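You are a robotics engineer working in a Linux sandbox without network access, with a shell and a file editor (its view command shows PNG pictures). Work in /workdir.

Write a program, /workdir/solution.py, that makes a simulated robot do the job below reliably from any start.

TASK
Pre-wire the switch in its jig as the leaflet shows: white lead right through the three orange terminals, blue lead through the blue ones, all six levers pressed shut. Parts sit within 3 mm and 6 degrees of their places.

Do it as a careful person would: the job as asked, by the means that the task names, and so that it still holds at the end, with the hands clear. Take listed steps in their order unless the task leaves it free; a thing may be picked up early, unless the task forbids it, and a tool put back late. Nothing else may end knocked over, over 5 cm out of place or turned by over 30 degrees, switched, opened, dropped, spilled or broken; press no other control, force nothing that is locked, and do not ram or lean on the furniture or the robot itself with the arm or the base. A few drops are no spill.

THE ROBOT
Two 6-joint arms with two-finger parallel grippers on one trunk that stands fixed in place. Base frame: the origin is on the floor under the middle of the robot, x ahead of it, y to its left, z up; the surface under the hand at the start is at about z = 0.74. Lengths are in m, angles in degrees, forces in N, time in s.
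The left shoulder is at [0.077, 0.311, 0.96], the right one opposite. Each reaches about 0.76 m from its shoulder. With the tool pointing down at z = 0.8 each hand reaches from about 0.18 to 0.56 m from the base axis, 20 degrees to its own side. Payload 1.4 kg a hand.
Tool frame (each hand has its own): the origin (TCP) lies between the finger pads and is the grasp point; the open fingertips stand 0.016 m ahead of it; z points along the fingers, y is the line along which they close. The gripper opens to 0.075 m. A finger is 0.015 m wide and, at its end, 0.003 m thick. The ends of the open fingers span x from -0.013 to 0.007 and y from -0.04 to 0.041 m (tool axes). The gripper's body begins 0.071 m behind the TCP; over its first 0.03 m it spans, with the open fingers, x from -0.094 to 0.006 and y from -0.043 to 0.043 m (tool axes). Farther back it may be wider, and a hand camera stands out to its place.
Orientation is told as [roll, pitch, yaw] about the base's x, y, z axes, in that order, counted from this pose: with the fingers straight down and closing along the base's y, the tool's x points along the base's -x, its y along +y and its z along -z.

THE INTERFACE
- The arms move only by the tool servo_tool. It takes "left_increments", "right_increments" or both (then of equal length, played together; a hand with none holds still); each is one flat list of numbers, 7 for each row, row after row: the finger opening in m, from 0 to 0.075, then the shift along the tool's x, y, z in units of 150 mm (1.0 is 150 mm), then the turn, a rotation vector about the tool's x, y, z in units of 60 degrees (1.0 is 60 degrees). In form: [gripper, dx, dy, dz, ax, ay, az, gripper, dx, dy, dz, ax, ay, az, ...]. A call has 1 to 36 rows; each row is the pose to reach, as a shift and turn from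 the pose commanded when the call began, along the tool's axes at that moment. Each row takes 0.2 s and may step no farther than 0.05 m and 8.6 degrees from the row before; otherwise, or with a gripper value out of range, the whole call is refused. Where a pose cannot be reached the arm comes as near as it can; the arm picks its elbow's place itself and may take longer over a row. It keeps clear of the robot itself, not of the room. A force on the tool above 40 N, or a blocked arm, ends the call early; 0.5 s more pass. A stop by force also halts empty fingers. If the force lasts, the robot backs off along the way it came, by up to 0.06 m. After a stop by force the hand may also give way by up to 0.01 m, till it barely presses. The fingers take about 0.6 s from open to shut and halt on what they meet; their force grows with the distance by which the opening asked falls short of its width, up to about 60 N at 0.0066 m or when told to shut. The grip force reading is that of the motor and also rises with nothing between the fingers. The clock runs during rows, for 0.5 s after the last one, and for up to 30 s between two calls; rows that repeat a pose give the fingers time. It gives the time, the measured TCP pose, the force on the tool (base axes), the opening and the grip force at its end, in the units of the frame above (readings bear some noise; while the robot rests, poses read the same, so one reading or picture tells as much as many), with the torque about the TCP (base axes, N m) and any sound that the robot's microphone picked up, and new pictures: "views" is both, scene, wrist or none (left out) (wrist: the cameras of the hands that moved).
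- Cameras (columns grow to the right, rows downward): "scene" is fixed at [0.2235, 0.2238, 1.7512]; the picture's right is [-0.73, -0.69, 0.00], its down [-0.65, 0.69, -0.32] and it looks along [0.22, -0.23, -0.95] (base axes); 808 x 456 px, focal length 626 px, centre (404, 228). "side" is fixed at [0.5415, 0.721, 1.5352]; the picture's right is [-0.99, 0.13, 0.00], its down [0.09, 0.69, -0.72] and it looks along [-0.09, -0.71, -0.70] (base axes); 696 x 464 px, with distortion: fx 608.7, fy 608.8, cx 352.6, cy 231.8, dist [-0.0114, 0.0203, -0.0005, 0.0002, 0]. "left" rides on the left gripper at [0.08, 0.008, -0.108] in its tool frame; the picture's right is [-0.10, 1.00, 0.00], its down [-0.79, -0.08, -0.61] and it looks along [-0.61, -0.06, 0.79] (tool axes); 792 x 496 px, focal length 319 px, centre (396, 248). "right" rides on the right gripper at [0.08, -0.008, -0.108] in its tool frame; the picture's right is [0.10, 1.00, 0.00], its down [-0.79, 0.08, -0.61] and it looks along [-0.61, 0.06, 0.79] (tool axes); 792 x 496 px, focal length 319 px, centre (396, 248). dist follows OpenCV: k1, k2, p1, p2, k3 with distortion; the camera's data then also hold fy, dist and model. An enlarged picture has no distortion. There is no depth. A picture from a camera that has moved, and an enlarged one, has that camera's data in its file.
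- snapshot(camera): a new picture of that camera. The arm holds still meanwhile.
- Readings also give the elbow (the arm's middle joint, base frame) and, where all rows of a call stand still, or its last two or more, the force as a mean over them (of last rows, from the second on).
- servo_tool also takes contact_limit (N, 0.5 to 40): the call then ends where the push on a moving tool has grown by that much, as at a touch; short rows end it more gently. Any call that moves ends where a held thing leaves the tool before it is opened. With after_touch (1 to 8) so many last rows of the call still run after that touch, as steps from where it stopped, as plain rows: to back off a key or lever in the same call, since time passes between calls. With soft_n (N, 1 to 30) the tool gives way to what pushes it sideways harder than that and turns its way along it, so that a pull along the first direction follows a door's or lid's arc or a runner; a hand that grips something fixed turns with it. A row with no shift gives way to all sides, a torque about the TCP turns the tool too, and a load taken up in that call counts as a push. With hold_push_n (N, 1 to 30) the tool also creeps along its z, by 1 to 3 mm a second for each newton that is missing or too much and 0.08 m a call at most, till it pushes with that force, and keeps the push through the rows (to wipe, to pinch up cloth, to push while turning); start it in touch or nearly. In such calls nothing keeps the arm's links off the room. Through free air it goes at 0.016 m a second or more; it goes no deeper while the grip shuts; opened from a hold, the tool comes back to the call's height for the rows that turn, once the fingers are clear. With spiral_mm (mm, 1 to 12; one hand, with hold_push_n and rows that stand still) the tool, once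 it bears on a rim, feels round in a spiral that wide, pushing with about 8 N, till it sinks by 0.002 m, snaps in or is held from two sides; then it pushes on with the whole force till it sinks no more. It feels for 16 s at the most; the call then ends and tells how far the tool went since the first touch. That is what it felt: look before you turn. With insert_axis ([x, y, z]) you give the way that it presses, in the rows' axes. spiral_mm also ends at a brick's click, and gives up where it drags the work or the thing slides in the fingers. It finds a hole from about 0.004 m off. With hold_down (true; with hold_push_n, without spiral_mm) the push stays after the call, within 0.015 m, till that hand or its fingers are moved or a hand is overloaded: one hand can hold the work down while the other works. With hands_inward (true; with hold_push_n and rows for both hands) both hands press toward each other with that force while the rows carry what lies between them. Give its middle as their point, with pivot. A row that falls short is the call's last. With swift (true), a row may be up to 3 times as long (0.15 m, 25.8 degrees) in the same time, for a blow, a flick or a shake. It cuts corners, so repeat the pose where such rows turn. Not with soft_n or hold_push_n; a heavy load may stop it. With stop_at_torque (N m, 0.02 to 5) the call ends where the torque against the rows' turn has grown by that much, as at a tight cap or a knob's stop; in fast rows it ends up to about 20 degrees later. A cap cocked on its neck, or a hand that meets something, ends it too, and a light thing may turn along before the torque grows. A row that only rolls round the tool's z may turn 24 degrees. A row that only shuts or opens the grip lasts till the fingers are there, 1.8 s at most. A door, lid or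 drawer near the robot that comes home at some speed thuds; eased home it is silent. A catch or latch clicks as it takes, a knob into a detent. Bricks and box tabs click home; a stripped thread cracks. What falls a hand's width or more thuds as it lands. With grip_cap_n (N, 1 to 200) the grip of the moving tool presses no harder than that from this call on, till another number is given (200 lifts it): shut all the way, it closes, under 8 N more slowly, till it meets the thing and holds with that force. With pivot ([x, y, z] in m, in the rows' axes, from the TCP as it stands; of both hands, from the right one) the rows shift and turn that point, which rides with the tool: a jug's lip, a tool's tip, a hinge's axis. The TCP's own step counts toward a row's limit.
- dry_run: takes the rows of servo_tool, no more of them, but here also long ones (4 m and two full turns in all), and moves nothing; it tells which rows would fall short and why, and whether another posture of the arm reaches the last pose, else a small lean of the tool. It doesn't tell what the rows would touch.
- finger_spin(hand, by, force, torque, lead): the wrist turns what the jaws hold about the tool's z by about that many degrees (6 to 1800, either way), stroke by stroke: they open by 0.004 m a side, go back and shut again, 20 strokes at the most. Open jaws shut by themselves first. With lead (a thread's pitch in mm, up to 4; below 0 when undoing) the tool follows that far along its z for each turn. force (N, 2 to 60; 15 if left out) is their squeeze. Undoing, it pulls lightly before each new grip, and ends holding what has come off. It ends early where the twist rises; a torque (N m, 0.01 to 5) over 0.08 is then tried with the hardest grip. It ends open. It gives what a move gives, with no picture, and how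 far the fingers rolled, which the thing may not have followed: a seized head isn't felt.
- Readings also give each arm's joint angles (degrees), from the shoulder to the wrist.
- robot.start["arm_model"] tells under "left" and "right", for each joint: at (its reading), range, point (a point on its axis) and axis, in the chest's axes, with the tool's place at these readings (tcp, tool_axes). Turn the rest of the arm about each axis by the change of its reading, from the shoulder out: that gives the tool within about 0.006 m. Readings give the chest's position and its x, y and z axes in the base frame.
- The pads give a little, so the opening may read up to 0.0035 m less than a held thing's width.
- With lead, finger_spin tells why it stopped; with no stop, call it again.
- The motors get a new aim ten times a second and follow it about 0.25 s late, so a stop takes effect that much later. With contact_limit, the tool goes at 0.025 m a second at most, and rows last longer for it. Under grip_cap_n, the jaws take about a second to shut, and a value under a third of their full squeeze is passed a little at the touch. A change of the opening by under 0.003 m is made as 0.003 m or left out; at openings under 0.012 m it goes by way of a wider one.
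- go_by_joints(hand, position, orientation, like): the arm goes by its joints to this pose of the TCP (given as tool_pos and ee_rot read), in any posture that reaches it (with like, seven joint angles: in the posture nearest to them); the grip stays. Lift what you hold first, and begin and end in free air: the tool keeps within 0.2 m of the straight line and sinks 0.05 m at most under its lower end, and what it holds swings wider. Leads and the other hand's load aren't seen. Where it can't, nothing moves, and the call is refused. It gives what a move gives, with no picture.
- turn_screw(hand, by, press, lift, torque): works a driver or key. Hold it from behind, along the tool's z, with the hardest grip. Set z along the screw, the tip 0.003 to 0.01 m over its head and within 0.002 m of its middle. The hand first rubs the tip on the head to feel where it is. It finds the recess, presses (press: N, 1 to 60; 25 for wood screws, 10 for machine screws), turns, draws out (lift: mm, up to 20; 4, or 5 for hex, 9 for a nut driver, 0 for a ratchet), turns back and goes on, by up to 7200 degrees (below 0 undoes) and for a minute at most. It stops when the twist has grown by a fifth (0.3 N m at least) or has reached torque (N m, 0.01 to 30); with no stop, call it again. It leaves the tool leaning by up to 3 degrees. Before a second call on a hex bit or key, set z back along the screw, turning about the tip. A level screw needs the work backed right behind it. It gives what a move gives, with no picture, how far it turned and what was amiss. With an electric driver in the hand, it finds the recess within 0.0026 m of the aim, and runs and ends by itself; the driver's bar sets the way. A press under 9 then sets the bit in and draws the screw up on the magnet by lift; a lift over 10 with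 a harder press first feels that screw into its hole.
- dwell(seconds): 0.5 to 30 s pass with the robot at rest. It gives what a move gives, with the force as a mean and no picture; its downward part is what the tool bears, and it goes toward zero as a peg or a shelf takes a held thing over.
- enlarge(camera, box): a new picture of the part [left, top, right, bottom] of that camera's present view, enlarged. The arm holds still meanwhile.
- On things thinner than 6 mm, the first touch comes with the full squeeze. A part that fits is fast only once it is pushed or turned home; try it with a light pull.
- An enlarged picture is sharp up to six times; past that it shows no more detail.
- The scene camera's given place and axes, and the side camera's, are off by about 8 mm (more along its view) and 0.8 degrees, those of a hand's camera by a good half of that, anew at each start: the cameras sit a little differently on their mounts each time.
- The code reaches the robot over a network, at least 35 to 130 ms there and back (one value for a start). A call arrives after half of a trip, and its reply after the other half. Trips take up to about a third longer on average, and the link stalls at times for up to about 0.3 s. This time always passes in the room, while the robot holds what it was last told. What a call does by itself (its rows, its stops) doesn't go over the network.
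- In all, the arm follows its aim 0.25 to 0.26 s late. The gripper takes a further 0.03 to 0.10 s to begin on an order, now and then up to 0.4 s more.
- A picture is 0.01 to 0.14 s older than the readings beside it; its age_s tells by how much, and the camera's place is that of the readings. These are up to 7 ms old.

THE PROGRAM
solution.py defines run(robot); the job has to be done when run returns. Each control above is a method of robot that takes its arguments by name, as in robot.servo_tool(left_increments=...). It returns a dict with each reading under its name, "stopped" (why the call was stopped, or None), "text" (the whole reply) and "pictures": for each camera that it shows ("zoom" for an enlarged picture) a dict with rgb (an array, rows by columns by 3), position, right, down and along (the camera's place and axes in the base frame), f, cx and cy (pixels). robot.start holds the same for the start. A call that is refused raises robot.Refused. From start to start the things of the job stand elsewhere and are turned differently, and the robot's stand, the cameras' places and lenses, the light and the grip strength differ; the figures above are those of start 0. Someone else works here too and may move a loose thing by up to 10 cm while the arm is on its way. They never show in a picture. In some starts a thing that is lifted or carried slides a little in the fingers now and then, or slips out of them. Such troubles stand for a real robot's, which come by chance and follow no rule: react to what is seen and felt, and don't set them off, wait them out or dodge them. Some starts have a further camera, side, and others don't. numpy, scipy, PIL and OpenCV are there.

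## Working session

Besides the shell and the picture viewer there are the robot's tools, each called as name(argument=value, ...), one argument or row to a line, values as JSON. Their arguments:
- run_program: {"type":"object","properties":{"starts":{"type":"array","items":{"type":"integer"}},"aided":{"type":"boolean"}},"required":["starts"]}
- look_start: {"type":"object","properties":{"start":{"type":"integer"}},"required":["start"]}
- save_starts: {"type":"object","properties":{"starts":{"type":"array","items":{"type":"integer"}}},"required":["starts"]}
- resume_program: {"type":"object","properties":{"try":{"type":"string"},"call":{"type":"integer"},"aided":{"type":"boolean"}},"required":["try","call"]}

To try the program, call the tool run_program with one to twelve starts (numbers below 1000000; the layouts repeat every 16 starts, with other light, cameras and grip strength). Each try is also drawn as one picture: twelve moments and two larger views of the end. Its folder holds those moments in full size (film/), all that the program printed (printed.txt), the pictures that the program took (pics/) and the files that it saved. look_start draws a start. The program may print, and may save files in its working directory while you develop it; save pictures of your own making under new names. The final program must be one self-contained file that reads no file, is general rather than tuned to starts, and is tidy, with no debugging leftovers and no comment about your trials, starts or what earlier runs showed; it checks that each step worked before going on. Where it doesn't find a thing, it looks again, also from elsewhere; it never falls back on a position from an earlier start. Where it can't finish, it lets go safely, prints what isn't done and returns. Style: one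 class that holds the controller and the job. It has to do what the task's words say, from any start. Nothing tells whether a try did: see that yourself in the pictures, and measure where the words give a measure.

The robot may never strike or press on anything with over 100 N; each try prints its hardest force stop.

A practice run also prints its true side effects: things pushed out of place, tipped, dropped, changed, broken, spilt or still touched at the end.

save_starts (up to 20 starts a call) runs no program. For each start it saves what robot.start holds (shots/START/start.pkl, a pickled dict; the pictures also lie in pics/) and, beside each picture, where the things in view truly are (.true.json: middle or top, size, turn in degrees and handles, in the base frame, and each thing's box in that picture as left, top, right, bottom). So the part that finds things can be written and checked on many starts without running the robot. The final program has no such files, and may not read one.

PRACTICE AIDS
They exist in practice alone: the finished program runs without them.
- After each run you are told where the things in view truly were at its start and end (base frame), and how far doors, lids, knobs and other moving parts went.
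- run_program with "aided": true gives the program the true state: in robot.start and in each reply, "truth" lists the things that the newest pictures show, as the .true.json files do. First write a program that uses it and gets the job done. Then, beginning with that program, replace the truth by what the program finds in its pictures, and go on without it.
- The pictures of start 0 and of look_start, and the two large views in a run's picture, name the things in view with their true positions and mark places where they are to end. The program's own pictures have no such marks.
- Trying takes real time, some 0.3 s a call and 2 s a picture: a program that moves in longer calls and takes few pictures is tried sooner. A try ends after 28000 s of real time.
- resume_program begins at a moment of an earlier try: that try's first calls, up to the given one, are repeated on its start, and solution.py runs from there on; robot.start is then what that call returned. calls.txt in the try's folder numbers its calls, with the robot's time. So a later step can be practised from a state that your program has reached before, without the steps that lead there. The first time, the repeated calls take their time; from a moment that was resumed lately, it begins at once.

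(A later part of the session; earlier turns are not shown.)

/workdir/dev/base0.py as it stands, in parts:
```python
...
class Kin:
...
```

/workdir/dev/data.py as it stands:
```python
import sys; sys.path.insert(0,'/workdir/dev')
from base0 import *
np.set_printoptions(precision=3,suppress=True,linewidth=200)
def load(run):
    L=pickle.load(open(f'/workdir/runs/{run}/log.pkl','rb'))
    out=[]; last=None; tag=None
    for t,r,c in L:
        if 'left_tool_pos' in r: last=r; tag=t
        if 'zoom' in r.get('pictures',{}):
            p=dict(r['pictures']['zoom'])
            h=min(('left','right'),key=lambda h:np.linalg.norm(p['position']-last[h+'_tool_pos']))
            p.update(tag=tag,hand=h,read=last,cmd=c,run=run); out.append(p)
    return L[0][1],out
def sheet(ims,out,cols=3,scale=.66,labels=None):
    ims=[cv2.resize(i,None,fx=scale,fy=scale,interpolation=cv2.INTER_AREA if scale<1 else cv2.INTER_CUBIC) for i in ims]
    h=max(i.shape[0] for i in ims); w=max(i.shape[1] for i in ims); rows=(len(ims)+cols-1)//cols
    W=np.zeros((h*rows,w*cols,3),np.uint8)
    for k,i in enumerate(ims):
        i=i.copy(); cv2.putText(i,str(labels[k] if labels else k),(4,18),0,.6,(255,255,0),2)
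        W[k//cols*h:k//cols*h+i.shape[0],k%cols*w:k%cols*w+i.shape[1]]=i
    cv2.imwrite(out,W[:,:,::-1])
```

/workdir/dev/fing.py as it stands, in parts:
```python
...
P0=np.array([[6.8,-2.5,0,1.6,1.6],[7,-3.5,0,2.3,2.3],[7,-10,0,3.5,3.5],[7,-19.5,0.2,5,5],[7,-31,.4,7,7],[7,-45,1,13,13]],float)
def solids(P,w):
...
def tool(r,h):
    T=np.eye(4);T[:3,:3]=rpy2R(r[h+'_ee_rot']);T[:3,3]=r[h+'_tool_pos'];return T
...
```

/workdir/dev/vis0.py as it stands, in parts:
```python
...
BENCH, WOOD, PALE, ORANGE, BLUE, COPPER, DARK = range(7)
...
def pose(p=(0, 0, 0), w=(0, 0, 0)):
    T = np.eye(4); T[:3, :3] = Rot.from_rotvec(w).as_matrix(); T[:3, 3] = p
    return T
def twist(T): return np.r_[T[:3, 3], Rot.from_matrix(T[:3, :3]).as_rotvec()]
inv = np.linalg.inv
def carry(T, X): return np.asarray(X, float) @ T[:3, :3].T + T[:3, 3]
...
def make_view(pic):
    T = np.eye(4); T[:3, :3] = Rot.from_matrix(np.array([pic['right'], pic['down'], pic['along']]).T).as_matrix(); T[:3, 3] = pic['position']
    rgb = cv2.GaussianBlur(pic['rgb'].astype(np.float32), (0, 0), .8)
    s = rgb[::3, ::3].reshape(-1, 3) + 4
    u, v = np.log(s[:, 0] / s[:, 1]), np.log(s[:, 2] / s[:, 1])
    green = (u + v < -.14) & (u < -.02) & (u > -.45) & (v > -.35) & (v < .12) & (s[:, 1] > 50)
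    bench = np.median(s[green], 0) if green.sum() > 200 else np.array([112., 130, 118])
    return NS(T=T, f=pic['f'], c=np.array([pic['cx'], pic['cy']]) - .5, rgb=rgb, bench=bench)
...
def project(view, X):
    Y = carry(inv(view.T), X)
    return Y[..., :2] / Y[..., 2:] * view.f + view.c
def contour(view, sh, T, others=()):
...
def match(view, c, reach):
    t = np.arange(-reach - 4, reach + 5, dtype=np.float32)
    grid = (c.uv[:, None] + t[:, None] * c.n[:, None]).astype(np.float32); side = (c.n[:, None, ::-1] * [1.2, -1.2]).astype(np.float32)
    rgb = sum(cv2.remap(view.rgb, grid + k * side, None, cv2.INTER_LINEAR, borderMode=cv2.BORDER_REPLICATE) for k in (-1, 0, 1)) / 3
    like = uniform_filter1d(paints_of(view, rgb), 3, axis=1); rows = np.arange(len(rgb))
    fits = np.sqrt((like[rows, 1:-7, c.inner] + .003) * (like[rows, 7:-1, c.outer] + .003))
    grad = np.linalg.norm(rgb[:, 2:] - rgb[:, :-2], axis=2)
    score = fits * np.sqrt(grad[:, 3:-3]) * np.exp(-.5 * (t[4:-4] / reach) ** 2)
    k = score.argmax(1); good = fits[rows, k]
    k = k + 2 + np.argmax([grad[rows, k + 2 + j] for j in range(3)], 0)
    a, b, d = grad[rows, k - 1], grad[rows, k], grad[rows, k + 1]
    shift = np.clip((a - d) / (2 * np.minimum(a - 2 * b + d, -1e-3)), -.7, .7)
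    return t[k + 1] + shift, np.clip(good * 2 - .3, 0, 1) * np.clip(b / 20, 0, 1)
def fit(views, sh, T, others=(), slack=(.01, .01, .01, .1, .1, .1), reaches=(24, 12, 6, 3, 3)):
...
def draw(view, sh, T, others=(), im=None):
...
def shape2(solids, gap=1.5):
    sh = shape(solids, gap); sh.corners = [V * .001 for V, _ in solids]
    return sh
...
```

View /tmp/s.png

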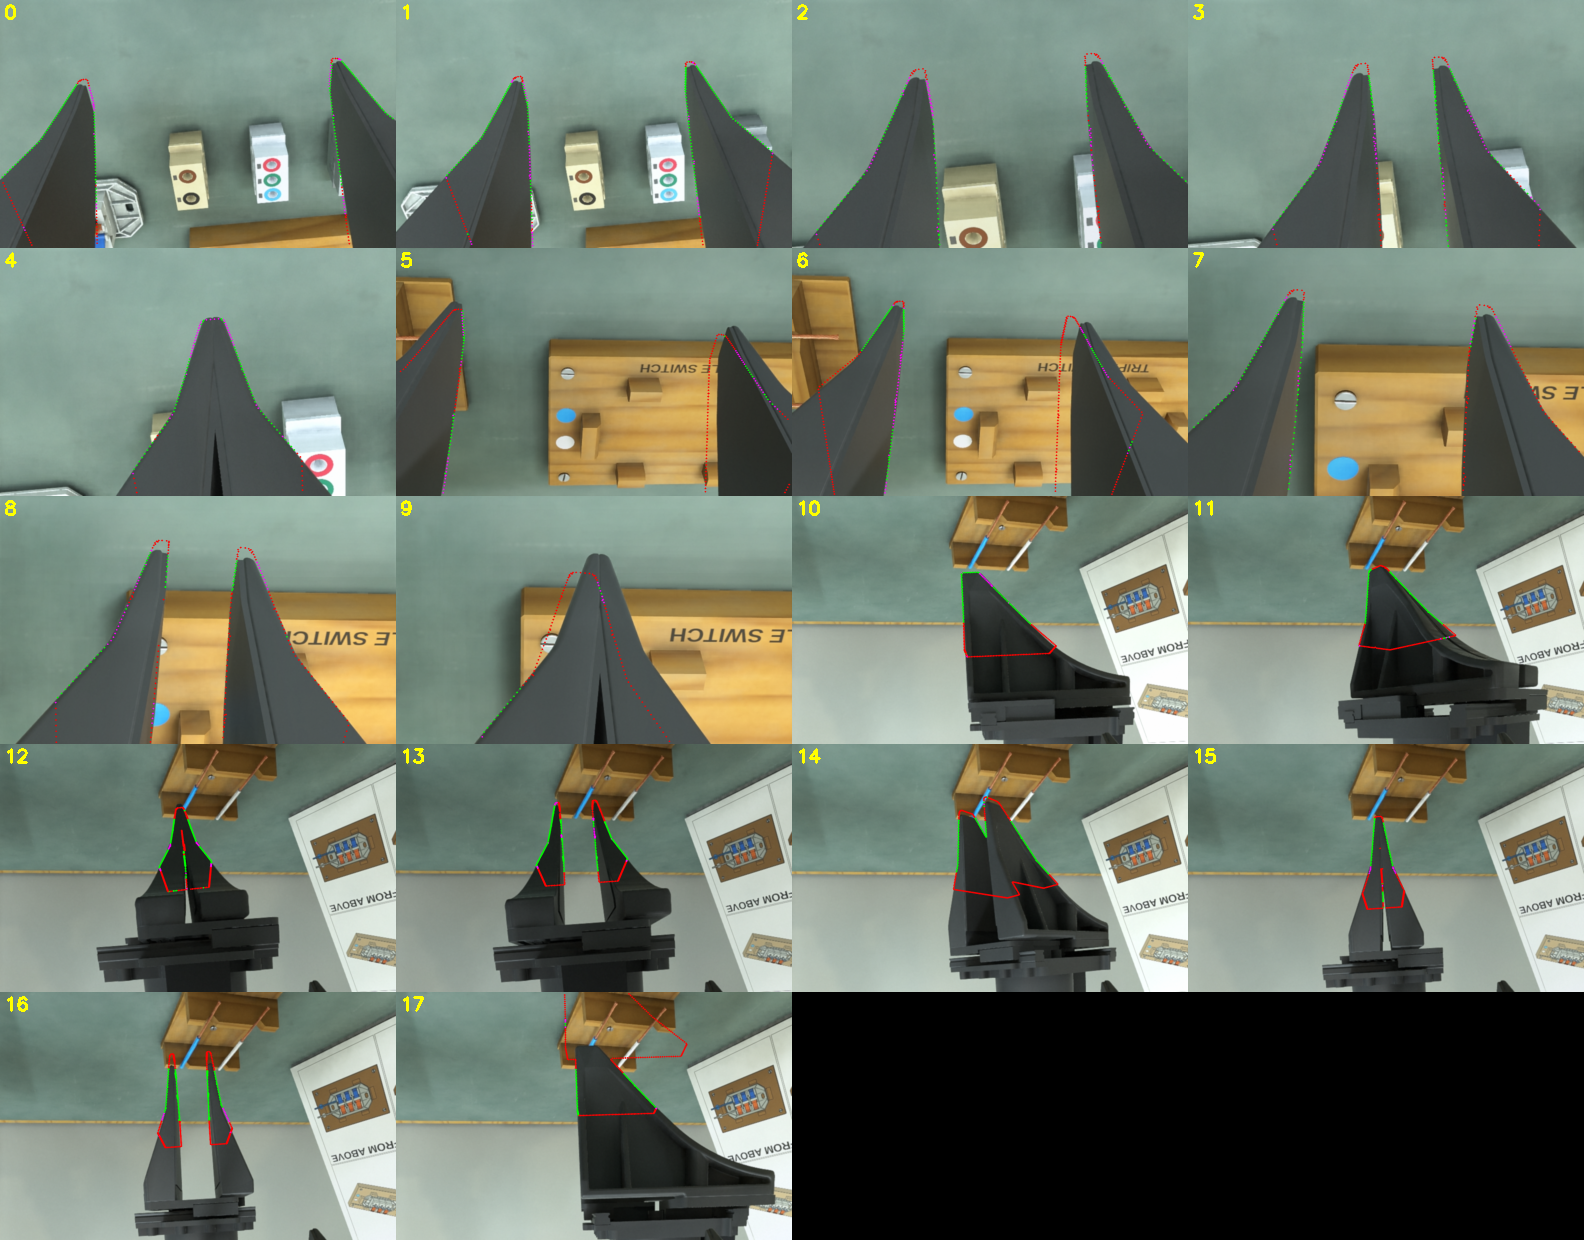

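```bash
cd /workdir; python3 - <<'E'
import re
s=open('dev/vis0.py').read()
s=s.replace("""    fits = np.sqrt((like[rows, 1:-7, c.inner] + .003) * (like[rows, 7:-1, c.outer] + .003))
""","""    inner, outer = like[rows, :, c.inner], like[rows, :, c.outer]
    outer = outer + (1 - inner - outer) * np.where(c.outer == BENCH, .4, .1)[:, None]
    fits = np.sqrt((inner[:, 1:-7] + .003) * (outer[:, 7:-1] + .003))
""")
open('dev/vis0.py','w').write(s)
E
cat > dev/fing2.py <<'E'
from fing import *
import fing
st,Z=load('006_start12')
fing.ZS[:]=[16,15.3,13.5,8,0,-8,-16,-28]
ZS=fing.ZS
P=np.array([[np.interp(-z,[-16,-15,-8,2,14,28],P0[:,k]) for k in range(5)] for z in ZS])
V=[]
for i,p in enumerate(Z):
    if i==17: continue
    h=p['hand'] if p['tag']=='own' else 'right'
    V.append(NS(v=make_view(p),T=tool(p['read'],h),w=p['read'][h+'_gripper_width'],g=i//5 if i<10 else i-8,own=i<10))
G=max(v.g for v in V)+1
X=np.zeros((G,6)); X[0,:3]=[-.002,.0035,.003]
for v in V:
    if not v.own or (v.g==1 and v.w>.07):
        f=fit([v.v],shape2(solids(P,v.w),1.),v.T,slack=(.01,.01,.01,.003,.003,.003) if v.own else (.03,.03,.03,.05,.05,.05),reaches=(60,40,20,10,6,3)); X[v.g]=twist(inv(v.T)@f.T)
Pp=P.copy()
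for it,reach in enumerate((16,10,6,4,3,3)):
    obs=[]
    for v in V:
        sh=shape2(solids(P,v.w),.6); T=v.T@pose(X[v.g,:3],X[v.g,3:]); c=contour(v.v,sh,T); off,w=match(v.v,c,reach)
        w=w*(sh.pts[c.idx,2]>-.0275)*np.where(sh.pts[c.idx,2]>.0135,3,1)
        obs.append((sh.ref[c.idx],c.uv+off[:,None]*c.n,c.n,w))
    def res(x):
        Q=x[:P.size].reshape(P.shape); Y=x[P.size:].reshape(G,6); r=[]
        for v,(ref,uv,n,w) in zip(V,obs):
            S=np.array([a for a,_ in solids(Q,v.w)]); k,i,j=ref[:,:3].astype(int).T; t=ref[:,3:]
            pts=(S[k,i]*(1-t)+S[k,j]*t)*.001
            r.append(((project(v.v,carry(v.T@pose(Y[v.g,:3],Y[v.g,3:]),pts))-uv)*n).sum(1)*np.sqrt(w))
        r.append(((Q-Pp)/[.3,1,.15,.6,.6]).ravel()); r.append((Y[:2]/[.003,.003,.003,.002,.002,.002]).ravel()); r.append((Y[2:]/.05).ravel())
        r.append((Q[:,3]-Q[:,4])/.3); r.append([(Q[3,0]-7)*100,(Q[4,0]-Q[3,0])*10,Q[1,2]*100])
        return np.concatenate(r)
    s=least_squares(res,np.r_[P.ravel(),X.ravel()],loss='cauchy',f_scale=max(reach/4,1),x_scale=np.r_[np.ones(P.size),np.ones(X.size)*.001],max_nfev=12)
    P=s.x[:P.size].reshape(P.shape); X=s.x[P.size:].reshape(G,6); print(it,np.median(np.abs(s.fun)))
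print(np.c_[ZS,P].round(2)); print(X*[1000,1000,1000,57,57,57])
pickle.dump((ZS,P),open('/tmp/fing.pkl','wb'))
sheet([draw(v.v,shape2(solids(P,v.w),1.),v.T@pose(X[v.g,:3],X[v.g,3:])) for v in V[:16]],'/tmp/s.png',cols=4,scale=.5)
E
time python3 dev/fing2.py
```

```text
0 0.4726732722361729
1 0.38620975205528785
2 0.23081254554743275
3 0.2167404327938668
4 0.192474801984866
5 0.21034800089695227
[[ 16.     2.42   0.08   0.38   0.69   0.63]
 [ 15.3    6.38  -2.49   0.32   2.46   1.73]
 [ 13.5    7.07  -4.14  -0.03   2.92   2.77]
 [  8.     7.    -8.51  -0.1    4.02   3.75]
 [  0.     7.16 -15.08  -0.08   5.51   5.4 ]
 [ -8.     7.33 -21.44   0.11   6.84   6.86]
 [-16.     7.86 -28.55   0.75   8.79   9.12]
 [-28.     8.17 -38.41   1.52  13.97  14.65]]
[[ -3.587   3.464   5.243  -0.242   2.006  -0.591]
 [  5.27    0.247  -3.141   0.197   1.657   0.358]
 [  2.303  42.524 -29.412   1.137  -0.503   3.542]
 [  0.863   6.445 -13.331   2.478   0.517   6.757]
 [ 70.722  10.306  16.772  -0.371  -5.698   0.358]
 [ -0.916   9.313 -12.264   1.54   -0.818   3.542]
 [  8.036   4.217 -19.245  -3.549   0.049   0.053]
 [-62.789  -5.955   3.518  -2.93   13.339   4.302]
 [ -5.01   -3.525 -16.967  -2.626  -0.578   2.878]]
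real	0m29.610s
user	0m39.870s
sys	0m0.211s
```

View /tmp/s.png

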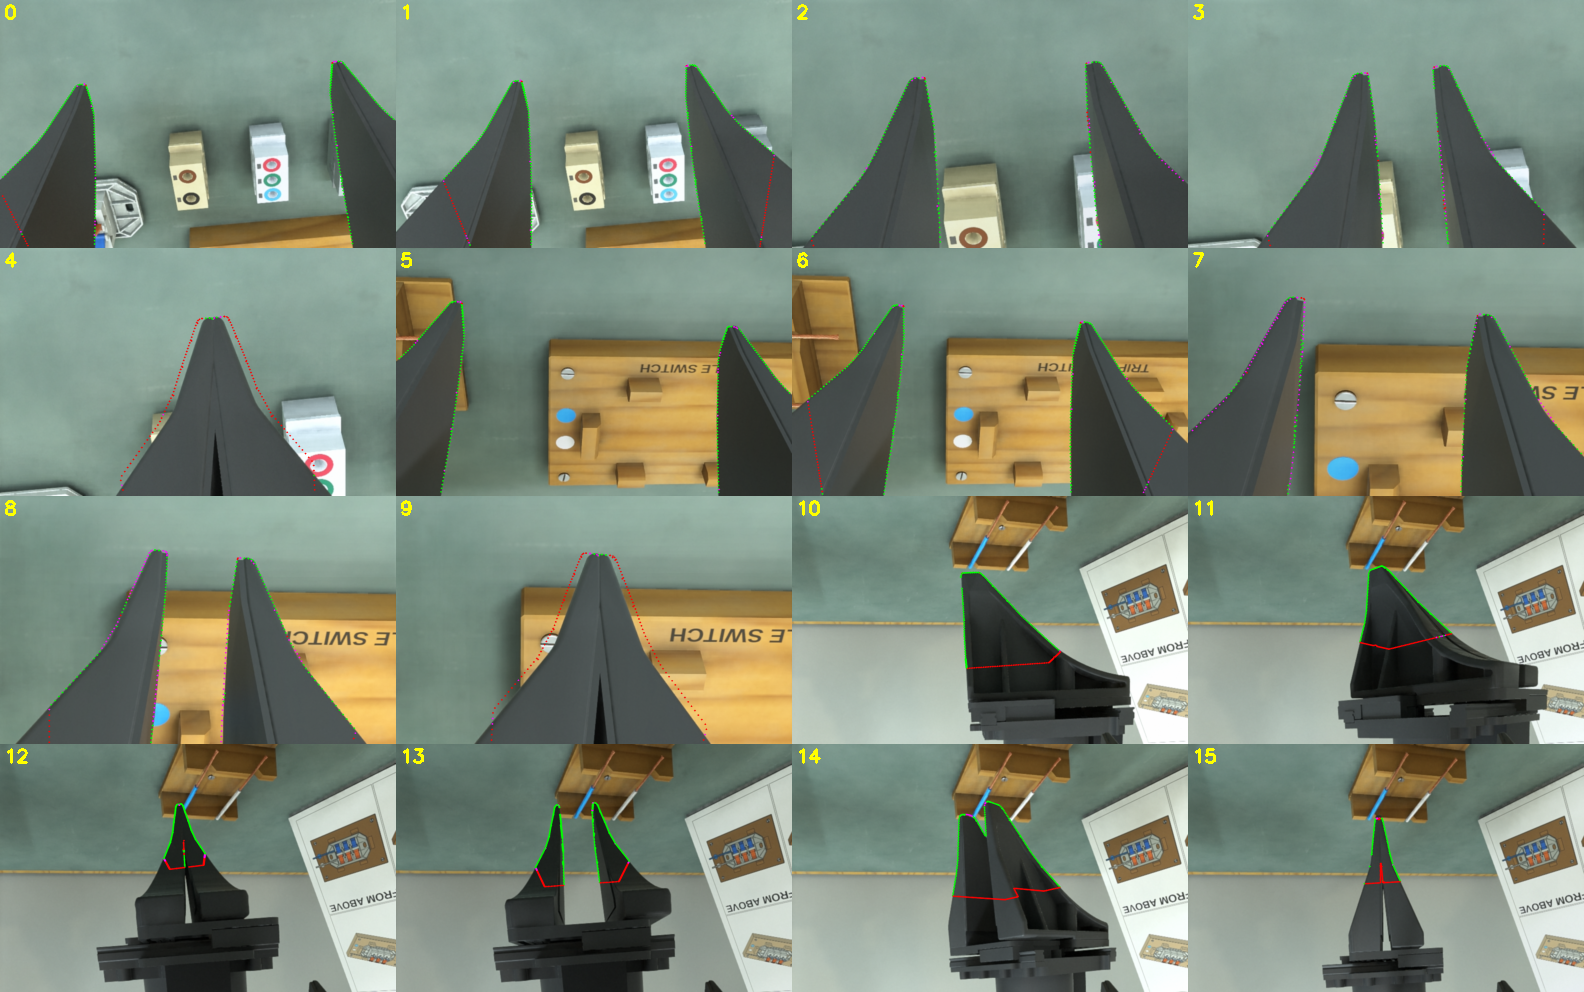

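```bash
cd /workdir; cat > dev/fing2.py <<'E'
from fing import *
import fing
st,Z=load('006_start12')
ZS,P=pickle.load(open('/tmp/fing.pkl','rb')); fing.ZS[:]=ZS
P[0]=[5.5,-1.5,.1,1.2,1.2]
V=[]
for i,p in enumerate(Z):
    h=p['hand'] if p['tag']=='own' else 'right'
    V.append(NS(v=make_view(p),T=tool(p['read'],h),w=p['read'][h+'_gripper_width'],g=min(i//5,2),own=i<10))
G=3
X=np.array([[ -3.587,3.464,5.243,-0.242,2.006,-0.591],[5.27,0.247,-3.141,0.197,1.657,0.358],[0]*6])/[1000,1000,1000,57,57,57]
Tref=V[13].T
f=fit([V[13].v],shape2(solids(P,V[13].w),1.),Tref@pose([-.001,.009,-.012],np.radians([1.5,-.8,3.5])),slack=(.03,.03,.03,.05,.05,.05),reaches=(10,6,3)); X[2]=twist(inv(Tref)@f.T)
def place(v,X):
    D=pose(X[v.g,:3],X[v.g,3:])
    return v.T@D if v.own else Tref@D@inv(Tref)@v.T
Pp=P.copy(); ws=-2.2
for it,reach in enumerate((20,12,10,6,4,3,3)):
    obs=[]
    for v in V:
        sh=shape2(solids(P,v.w or ws/1000),.6); T=place(v,X); c=contour(v.v,sh,T); off,w=match(v.v,c,reach)
        w=w*(sh.pts[c.idx,2]>-.0275)*np.where(sh.pts[c.idx,2]>.0135,3,1)
        obs.append((sh.ref[c.idx],c.uv+off[:,None]*c.n,c.n,w))
    def res(x):
        Q=x[:P.size].reshape(P.shape); Y=x[P.size:-1].reshape(G,6); r=[]
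        for v,(ref,uv,n,w) in zip(V,obs):
            S=np.array([a for a,_ in solids(Q,v.w or x[-1]/1000)]); k,i,j=ref[:,:3].astype(int).T; t=ref[:,3:]
            pts=(S[k,i]*(1-t)+S[k,j]*t)*.001
            r.append(((project(v.v,carry(place(v,Y),pts))-uv)*n).sum(1)*np.sqrt(w))
        r.append(((Q-Pp)/[.5,1,.3,.6,.6]).ravel()); r.append((Y[:2,:3]/.003).ravel()); r.append(np.repeat(Y[:2,3:].ravel()/.004,6)); r.append((Y[2:]/.05).ravel())
        r.append((Q[:,3]-Q[:,4])/.3); r.append([(Q[2,0]-7)*100])
        return np.concatenate(r)
    s=least_squares(res,np.r_[P.ravel(),X.ravel(),ws],loss='cauchy',f_scale=max(reach/4,1),x_scale=np.r_[np.ones(P.size),np.ones(X.size)*.001,1],max_nfev=12)
    P=s.x[:P.size].reshape(P.shape); X=s.x[P.size:-1].reshape(G,6); ws=s.x[-1]; print(it,np.median(np.abs(s.fun)),ws)
print(np.c_[ZS,P].round(2)); print(X*[1000,1000,1000,57,57,57])
pickle.dump((ZS,P),open('/tmp/fing2.pkl','wb'))
sheet([draw(v.v,shape2(solids(P,v.w or ws/1000),1.),place(v,X)) for v in [V[i] for i in (0,3,4,5,8,9,10,11,13,14,16,17)]],'/tmp/s.png',cols=3,scale=.66)
E
time python3 dev/fing2.py
```

```text
0 0.6024691221985002 -2.289454301289691
1 0.45405695827832576 -2.2627010426676515
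2 0.42424534115845286 -2.2794649402292735
3 0.4551711652646877 -2.264876089201976
4 0.2516942077149798 -2.2357138059611685
5 0.10285109438713015 -2.2212448570662784
6 0.12741895460093533 -2.2440843723541706
[[ 16.    -3.42   0.28   2.25   0.71   4.3 ]
 [ 15.3    1.88  -4.66  -0.09   2.25   2.2 ]
 [ 13.5    2.17  -9.86   0.01   3.1    2.43]
 [  8.     2.06 -14.47  -0.01   4.12   3.38]
 [  0.     2.36 -21.35   0.03   5.52   4.87]
 [ -8.     2.27 -26.98   0.06   6.95   6.45]
 [-16.     2.97 -35.19   0.97   8.87   7.78]
 [-28.     3.17 -45.11   1.51  14.05  12.86]]
[[ 1.366  3.393  4.504 -0.209  1.593 -0.625]
 [10.214  0.276 -3.805  0.145  1.241  0.327]
 [ 8.554  9.7   -8.848  1.138 -0.192  3.184]]
real	0m20.099s
user	0m28.825s
sys	0m0.180s
```

View /tmp/s.png

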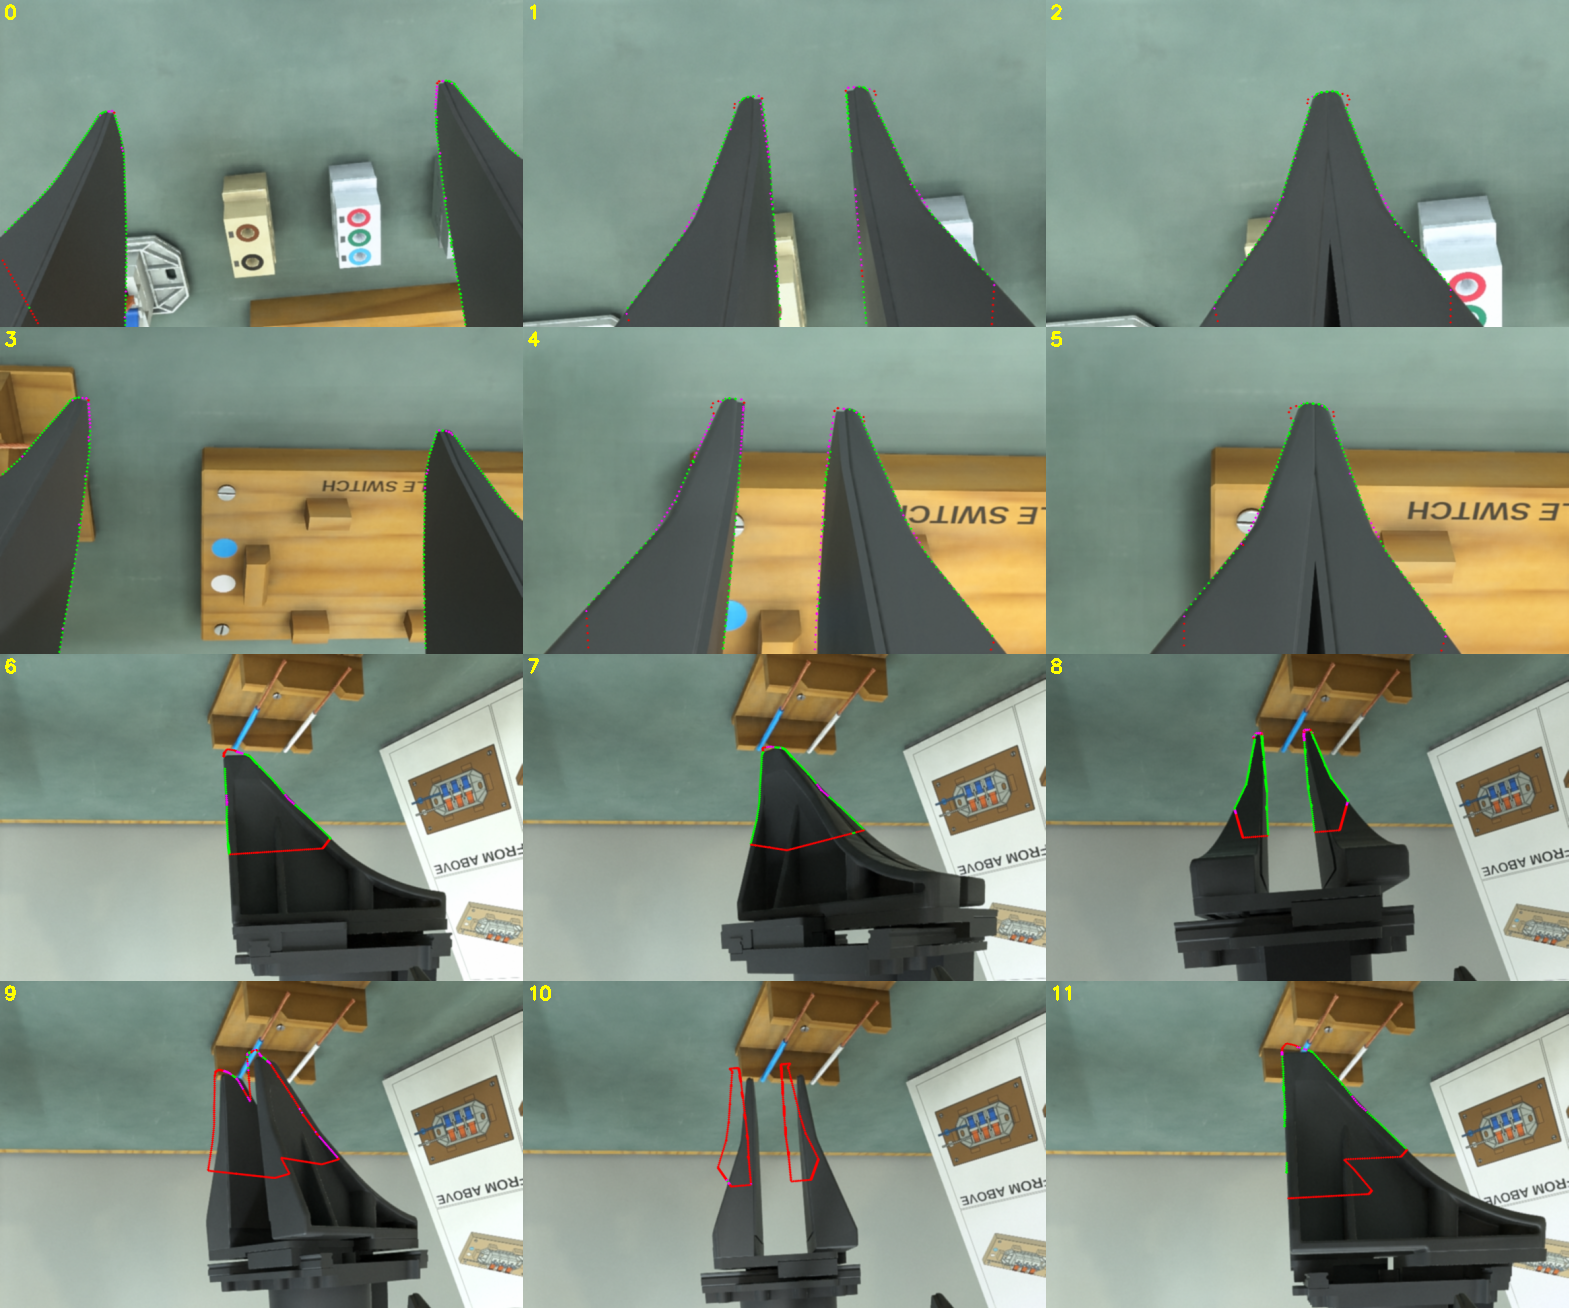

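```bash
cd /workdir; python3 - <<'E'
s=open('dev/fing2.py').read()
s=s.replace("r.append(((project(v.v,carry(place(v,Y),pts))-uv)*n).sum(1)*np.sqrt(w))","e=((project(v.v,carry(place(v,Y),pts))-uv)*n).sum(1); k=max(reach/4,1); r.append(np.sign(e)*k*np.sqrt(np.log1p((e/k)**2)*w)*(1 if v.own else 2))")
s=s.replace("loss='cauchy',f_scale=max(reach/4,1),","")
s=s.replace("(20,12,10,6,4,3,3)","(30,20,20,12,10,6,4,3,3)")
s=s.replace("r.append(((Q-Pp)/[.5,1,.3,.6,.6]).ravel())","r.append(((Q-Pp)/[.5,1,.3,.6,.6]).ravel()*np.repeat([3,2,1,1,1,1,1,1],5))")
s=s.replace("r.append((Q[:,3]-Q[:,4])/.3)","r.append((Q[:,3]-Q[:,4])/.1)")
open('dev/fing2.py','w').write(s)
E
time python3 dev/fing2.py
```

```text
0 1.499156315797053 -2.51143537491904
1 1.1940142022832125 -2.6793667049985785
2 1.2470875115731475 -2.885872752595064
3 0.6051752134130897 -2.9134799101036837
4 0.7150428044244355 -2.9082993315751398
5 0.44682945321200207 -2.4014247054350495
6 0.275443409103443 -2.1520298025025157
7 0.22679491092759477 -2.112799913731039
8 0.2041809431049323 -2.124736846057198
[[ 16.     5.13  -0.67   0.2    0.72   0.81]
 [ 15.3    1.31  -8.52   0.08   3.27   2.55]
 [ 13.5    6.99 -11.14   0.11   1.01   1.72]
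 [  8.     2.44 -15.4    0.08   4.21   3.73]
 [  0.     2.71 -22.25  -0.05   5.53   5.13]
 [ -8.     2.76 -29.27   0.56   6.79   6.39]
 [-16.     2.94 -36.26   0.96   8.91   8.27]
 [-28.     3.13 -46.46   1.76  13.87  13.39]]
[[  1.054   3.411   4.185  -0.19    0.165  -0.569]
 [  9.953   0.224  -4.22    0.12   -0.129   0.199]
 [  7.933   9.643 -10.352   1.362  -0.302   3.214]]
real	0m34.800s
user	0m53.576s
sys	0m0.192s
```

View /tmp/s.png

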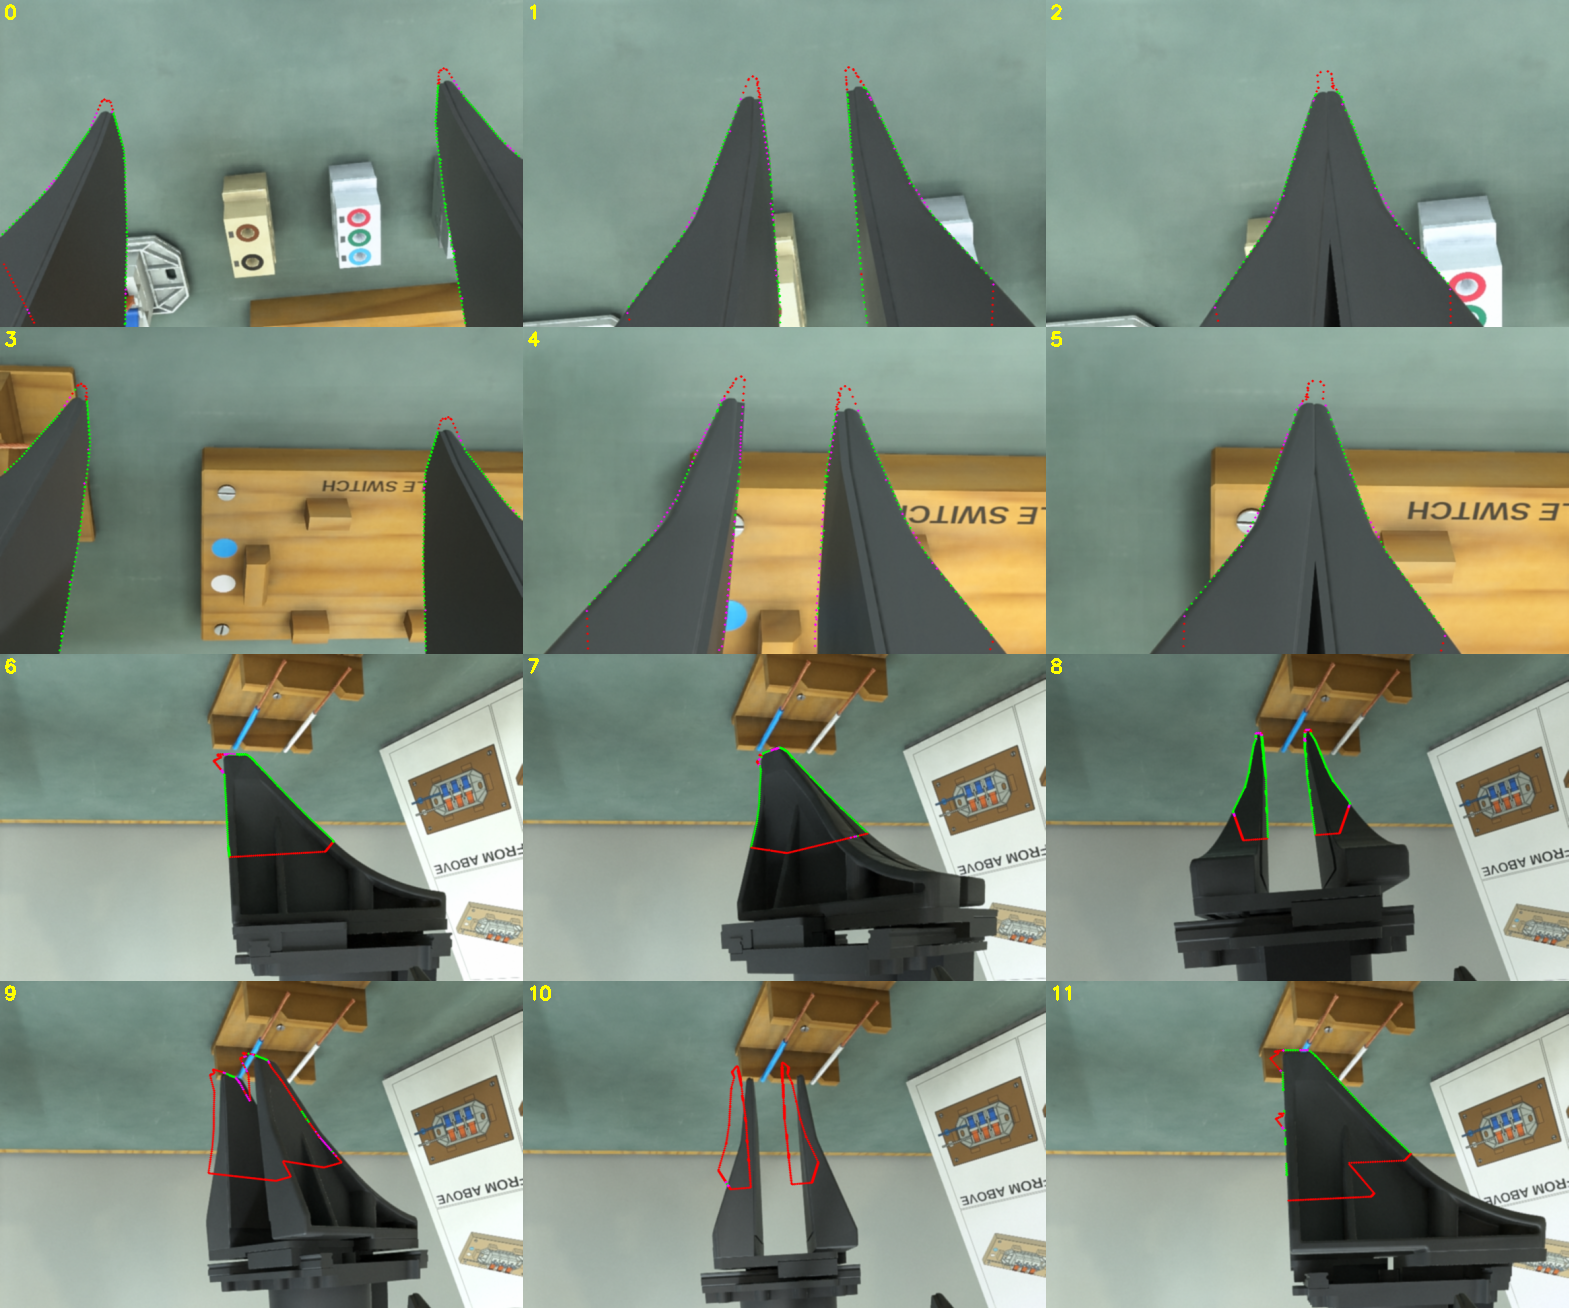

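```bash
cd /workdir; cat > dev/fing3.py <<'E'
from fing import *
import fing
st,Z=load('006_start12')
ZS,P=pickle.load(open('/tmp/fing.pkl','rb')); fing.ZS[:]=ZS
P[0]=[5.5,-1.5,.1,1.2,1.2]
K=Kin(st['arm_model']['right'],np.array(st['chest position']))
print(K.pt,K.ax,K.p,K.R)
ims=[]
for p in Z[10:]:
    v=make_view(p); T=tool(p['read'],'right'); w=p['read']['right_gripper_width'] or -.0022
    sh=shape2(solids(P,w),.7); best=None
    for dx in (-.01,0,.01):
        T0=pose([dx,-.004,.012])@T
        f=fit([v],sh,T0,slack=(.01,.01,.01,.02,.02,.02),reaches=(30,20,10,6,3,3))
        if best is None or f.seen>best.seen: best=f
    f=best
    d=(f.T[:3,3]-T[:3,3])@v.T[:3,:3]; dr=Rot.from_matrix(f.T[:3,:3]@T[:3,:3].T).as_rotvec(degrees=True)@v.T[:3,:3]
    print(p['read']['right_ee_rot'],p['read']['right_tool_pos'],p['read']['right_joint angles'],'cam-frame d',d*1000,dr,round(f.share,2))
    ims.append(draw(v,sh,f.T))
sheet(ims,'/tmp/s.png',cols=3,scale=.66)
E
time python3 dev/fing3.py
```

```text
[[ 0.06  -0.3    0.919]
 [ 0.08  -0.298  0.96 ]
 [ 0.086 -0.297  1.224]
 [ 0.335 -0.267  1.204]
 [ 0.375 -0.262  1.13 ]
 [ 0.336 -0.266  1.095]] [[ 0.     0.     1.   ]
 [-0.12   0.993  0.   ]
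 [-0.12   0.993  0.   ]
 [-0.12   0.993  0.   ]
 [-0.993 -0.12  -0.004]
 [ 0.003  0.011 -1.   ]] [ 0.292 -0.265  0.963] [[-1.    -0.003  0.003]
 [-0.003  1.     0.011]
 [-0.003  0.011 -1.   ]]
[0.3, 0.0, 18.9] [0.3563, -0.1226, 0.8631] [29.4, 29.7, 0.0, 94.0, 56.2, 89.7, 10.5] cam-frame d [-2.251 19.107 -9.585] [ 0.709 -0.87   0.306] 0.52
[0.2, -0.3, 63.7] [0.3634, -0.1201, 0.8618] [34.0, 30.2, 0.0, 93.5, 56.2, 89.7, -29.7] cam-frame d [-4.982 12.272 -0.872] [ 0.089 -0.257  0.33 ] 0.52
[1.2, 0.1, 109.1] [0.3599, -0.1218, 0.8547] [37.5, 25.8, 0.0, 102.0, 53.4, 89.7, -71.6] cam-frame d [-6.514 19.025 -8.52 ] [ 0.098 -0.275 -0.414] 0.54
[1.1, 0.1, 109.1] [0.36, -0.1216, 0.8544] [37.5, 25.8, 0.0, 102.0, 53.3, 89.7, -71.6] cam-frame d [-7.978 13.123  1.336] [ 0.45  -3.528  0.868] 0.73
[-0.8, 1.1, -23.8] [0.3574, -0.1176, 0.8549] [25.9, 29.1, 0.0, 97.2, 55.1, 89.7, 49.7] cam-frame d [-1.156 18.759 -2.474] [ 1.09  -1.134  1.997] 0.53
[-1.1, 0.3, -68.9] [0.3572, -0.1176, 0.8562] [24.2, 22.3, 0.0, 106.8, 52.0, 89.7, 93.1] cam-frame d [-0.496 21.501 -1.256] [0.42  2.118 1.748] 0.46
[-1.1, 0.3, -69.0] [0.3573, -0.1177, 0.8562] [24.1, 22.3, 0.0, 106.9, 52.0, 89.7, 93.1] cam-frame d [-1.539 16.293  7.576] [-0.323 -3.184  2.122] 0.74
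[0.4, -0.5, 19.0] [0.3594, -0.1212, 0.8621] [29.4, 30.1, 0.0, 93.5, 55.8, 89.7, 10.4] cam-frame d [-3.336 11.35   3.428] [ 0.41  -3.29   0.427] 0.48
real	0m2.365s
user	0m2.470s
sys	0m0.092s
```

```bash
cd /workdir; python3 - <<'E'
s=open('dev/fing2.py').read()
s=s.replace("G=3\n","G=4\nK=Kin(st['arm_model']['right'],np.array(st['chest position']))\nAX=(K.pt[5]-K.p)@K.R\n")
s=s.replace("[0]*6])/","[0]*6,[0]*6])/")
s=s.replace("Tref@D@inv(Tref)@v.T","Tref@D@inv(Tref)@v.T@pose(X[3,:3],X[3,3:])")
s=s.replace("X[2]=twist(inv(Tref)@f.T)","X[3,1]=float(sys.argv[1]); X[2]=twist(inv(Tref)@f.T@inv(pose(X[3,:3])))")
s=s.replace("r.append((Y[2:]/.05).ravel())","r.append((Y[2]/.05).ravel()); r.append(Y[3]/[1e-5,.01,1e-5,1e-4,1e-4,1e-4])")
s=s.replace("(30,20,20,12,10,6,4,3,3)","(16,12,10,6,4,3,3)")
s=s.replace("r.append([(Q[2,0]-7)*100])","r.append([(Q[2:6,0].mean()-7)*1000]); r.append(np.diff(Q[2:6,0])/.1)")
open('dev/fing2.py','w').write(s)
E
python3 dev/fing2.py 0.0039;  cp /tmp/s.png /tmp/s1.png; cp /tmp/fing2.pkl /tmp/fing2a.pkl; python3 dev/fing2.py -0.0039
```

```text
0 0.8082576325790891 -2.2796883204816583
1 0.7176733562481731 -2.349685814579769
2 0.7282690624549868 -2.453825378113445
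3 0.6749869989824107 -2.52419063265702
4 0.592746831385488 -2.5274555584904648
5 0.5430609973710829 -2.5222944304697417
6 0.5459412113284655 -2.4478287775728984
[[ 16.     5.42  -2.24   0.34   0.78   0.87]
 [ 15.3    6.29 -12.71   1.11   2.13   2.82]
 [ 13.5    7.27  -6.67   0.06   2.72   4.04]
 [  8.     6.95 -12.15   0.3    3.93   5.01]
 [  0.     6.72 -18.28   0.12   5.41   6.5 ]
 [ -8.     7.06 -26.23   0.84   6.54   7.51]
 [-16.     6.55 -33.35   1.26   8.78  10.1 ]
 [-28.     6.57 -43.29   2.13  13.99  14.97]]
[[ -2.983   3.439   5.007  -0.132  -0.123  -0.499]
 [  5.955   0.208  -3.5     0.093  -0.369   0.099]
 [ 11.926   6.581 -11.681   1.599   1.162   3.453]
 [ -0.143   3.159   0.002  -0.024   0.003  -0.001]]
0 0.5433483468187292 -2.2507532435244473
1 0.5261379547286654 -2.1816811628661443
2 0.5997750460240135 -2.221689251321178
3 0.5531899055889056 -2.2153627072462796
4 0.4404218524670428 -2.1819953313085483
5 0.3942749242588979 -2.16245530274636
6 0.3837565143534122 -2.1339859701803636
[[ 16.     5.08  -1.56  -0.39   0.24   0.17]
 [ 15.3    6.13  -2.9    0.15   0.25   0.03]
 [ 13.5    7.65  -9.99   0.34   2.57   2.77]
 [  8.     7.14 -12.24   0.1    3.86   4.15]
 [  0.     6.76 -19.29   0.17   5.41   5.6 ]
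 [ -8.     6.45 -26.23   0.72   6.86   6.82]
 [-16.     6.1  -32.89   1.07   9.37   9.05]
 [-28.     6.86 -43.11   2.13  13.83  14.08]]
[[ -2.773   3.445   4.222  -0.163  -0.024  -0.493]
 [  6.065   0.224  -4.238   0.118  -0.489   0.147]
 [  9.244   7.655 -10.045   1.367  -0.094   3.191]
 [ -0.051   1.966   0.001  -0.007   0.004   0.   ]]
```

```bash
cd /workdir; cat > dev/fing2.py <<'E'
from fing import *
import fing
st,Z=load('006_start12')
ZS=[16,15,8,-2,-12,-17,-28]; fing.ZS[:]=ZS
def mk(q):
    z=np.array(ZS); xb=q[0]-q[1]*(16-z); xf=np.full(7,7.); xf[0]-=q[2]; xb[0]+=q[2]
    t=q[3:10]; yi=np.r_[0,0,0,0,q[10:13]]
    return np.c_[xf,xb,yi,t,t]
q=np.array([-2.5,.9,.7,1.5,2.5,4,5.9,7.6,9,14,.3,.8,1.5])
V=[]
for i,p in enumerate(Z):
    h=p['hand'] if p['tag']=='own' else 'right'
    V.append(NS(v=make_view(p),T=tool(p['read'],h),w=p['read'][h+'_gripper_width'],g=min(i//5,2),own=i<10))
X=np.array([[-2.9,3.44,4.6,-0.15,0,-0.5],[6,0.22,-3.9,0.1,-.4,0.15],[9.2,7,-10,1.4,0,3.2],[0,3,0,0,0,0]])/[1000,1000,1000,57.3,57.3,57.3]
Tref=V[13].T
def place(v,X):
    D=pose(X[v.g,:3],X[v.g,3:])
    return v.T@D if v.own else Tref@D@inv(Tref)@v.T@pose(X[3,:3],X[3,3:])
x=np.r_[q,X.ravel(),-2.2]; x0=x.copy()
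sig=np.r_[2,.2,.5,[1]*7,.5,.5,.5,([.003]*3+[.002]*3)*2,[.05]*6,.003,.01,1e-6,.01,1e-6,.03,1]
for it,reach in enumerate((24,24,16,12,10,6,6,4,3,3)):
    obs=[]; P=mk(x[:13]); X=x[13:-1].reshape(4,6)
    for v in V:
        sh=shape2(solids(P,v.w or x[-1]/1000),.6); T=place(v,X); c=contour(v.v,sh,T); off,w=match(v.v,c,reach)
        w=w*(sh.pts[c.idx,2]>-.0275)*np.where(sh.pts[c.idx,2]>.0135,3,1)
        obs.append((sh.ref[c.idx],c.uv+off[:,None]*c.n,c.n,w))
    W=np.concatenate([o[3] for o in obs])
    def res(x):
        Q=mk(x[:13]); Y=x[13:-1].reshape(4,6); r=[]
        for v,(ref,uv,n,w) in zip(V,obs):
            S=np.array([a for a,_ in solids(Q,v.w or x[-1]/1000)]); k,i,j=ref[:,:3].astype(int).T; t=ref[:,3:]
            pts=(S[k,i]*(1-t)+S[k,j]*t)*.001
            r.append(((project(v.v,carry(place(v,Y),pts))-uv)*n).sum(1))
        return np.concatenate(r)
    for _ in range(4):
        r=res(x); J=np.array([(res(x+np.eye(len(x))[k]*sig[k]*1e-3)-r)/1e-3 for k in range(len(x))]).T
        k=max(reach/3,1); w=W/(1+(r/k)**2)/k**2/4
        x=x+sig*np.linalg.solve(J.T@(J*w[:,None])+np.eye(len(x)),-J.T@(w*r)-(x-x0)/sig)
    print(it,np.median(np.abs(r[W>.3])),x[-1])
P=mk(x[:13]); X=x[13:-1].reshape(4,6)
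print(np.c_[ZS,P].round(2)); print(X*[1000,1000,1000,57,57,57])
pickle.dump((ZS,P),open('/tmp/fing2.pkl','wb'))
sheet([draw(v.v,shape2(solids(P,v.w or x[-1]/1000),1.),place(v,X)) for v in [V[i] for i in (0,3,4,5,8,9,10,11,13,14,16,17)]],'/tmp/s.png',cols=3,scale=.66)
E
time python3 dev/fing2.py
```

```text
0 1.0689780650553458 -2.0627734595548044
1 1.0544499220052932 -2.0571947387631218
2 0.9201460968493813 -2.0555471228664515
3 0.8666023984163091 -2.044631259608577
4 0.855331405750985 -2.054446972000042
5 0.7929408475721655 -2.06233585685085
6 0.7876942540553523 -2.077714369918499
7 0.7534004989646622 -2.079493027090261
8 0.7173433639705449 -2.081278173025921
9 0.7079285637042596 -2.0773621873964325
[[ 16.     5.2   -1.9    0.     1.48   1.48]
 [ 15.     7.    -4.59   0.     2.7    2.7 ]
 [  8.     7.   -10.88   0.     4.01   4.01]
 [ -2.     7.   -19.86   0.     5.74   5.74]
 [-12.     7.   -28.84   0.77   7.49   7.49]
 [-17.     7.   -33.33   0.99   9.44   9.44]
 [-28.     7.   -43.21   1.51  14.01  14.01]]
[[ -2.895   3.468   3.834  -0.178   0.115  -0.553]
 [  5.95    0.212  -4.609   0.118  -0.317   0.239]
 [  3.247   6.458 -14.049   2.501   0.952   0.697]
 [ -1.926   2.986  -0.     -1.38    0.      2.165]]
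real	0m10.780s
user	0m14.836s
sys	0m0.188s
```

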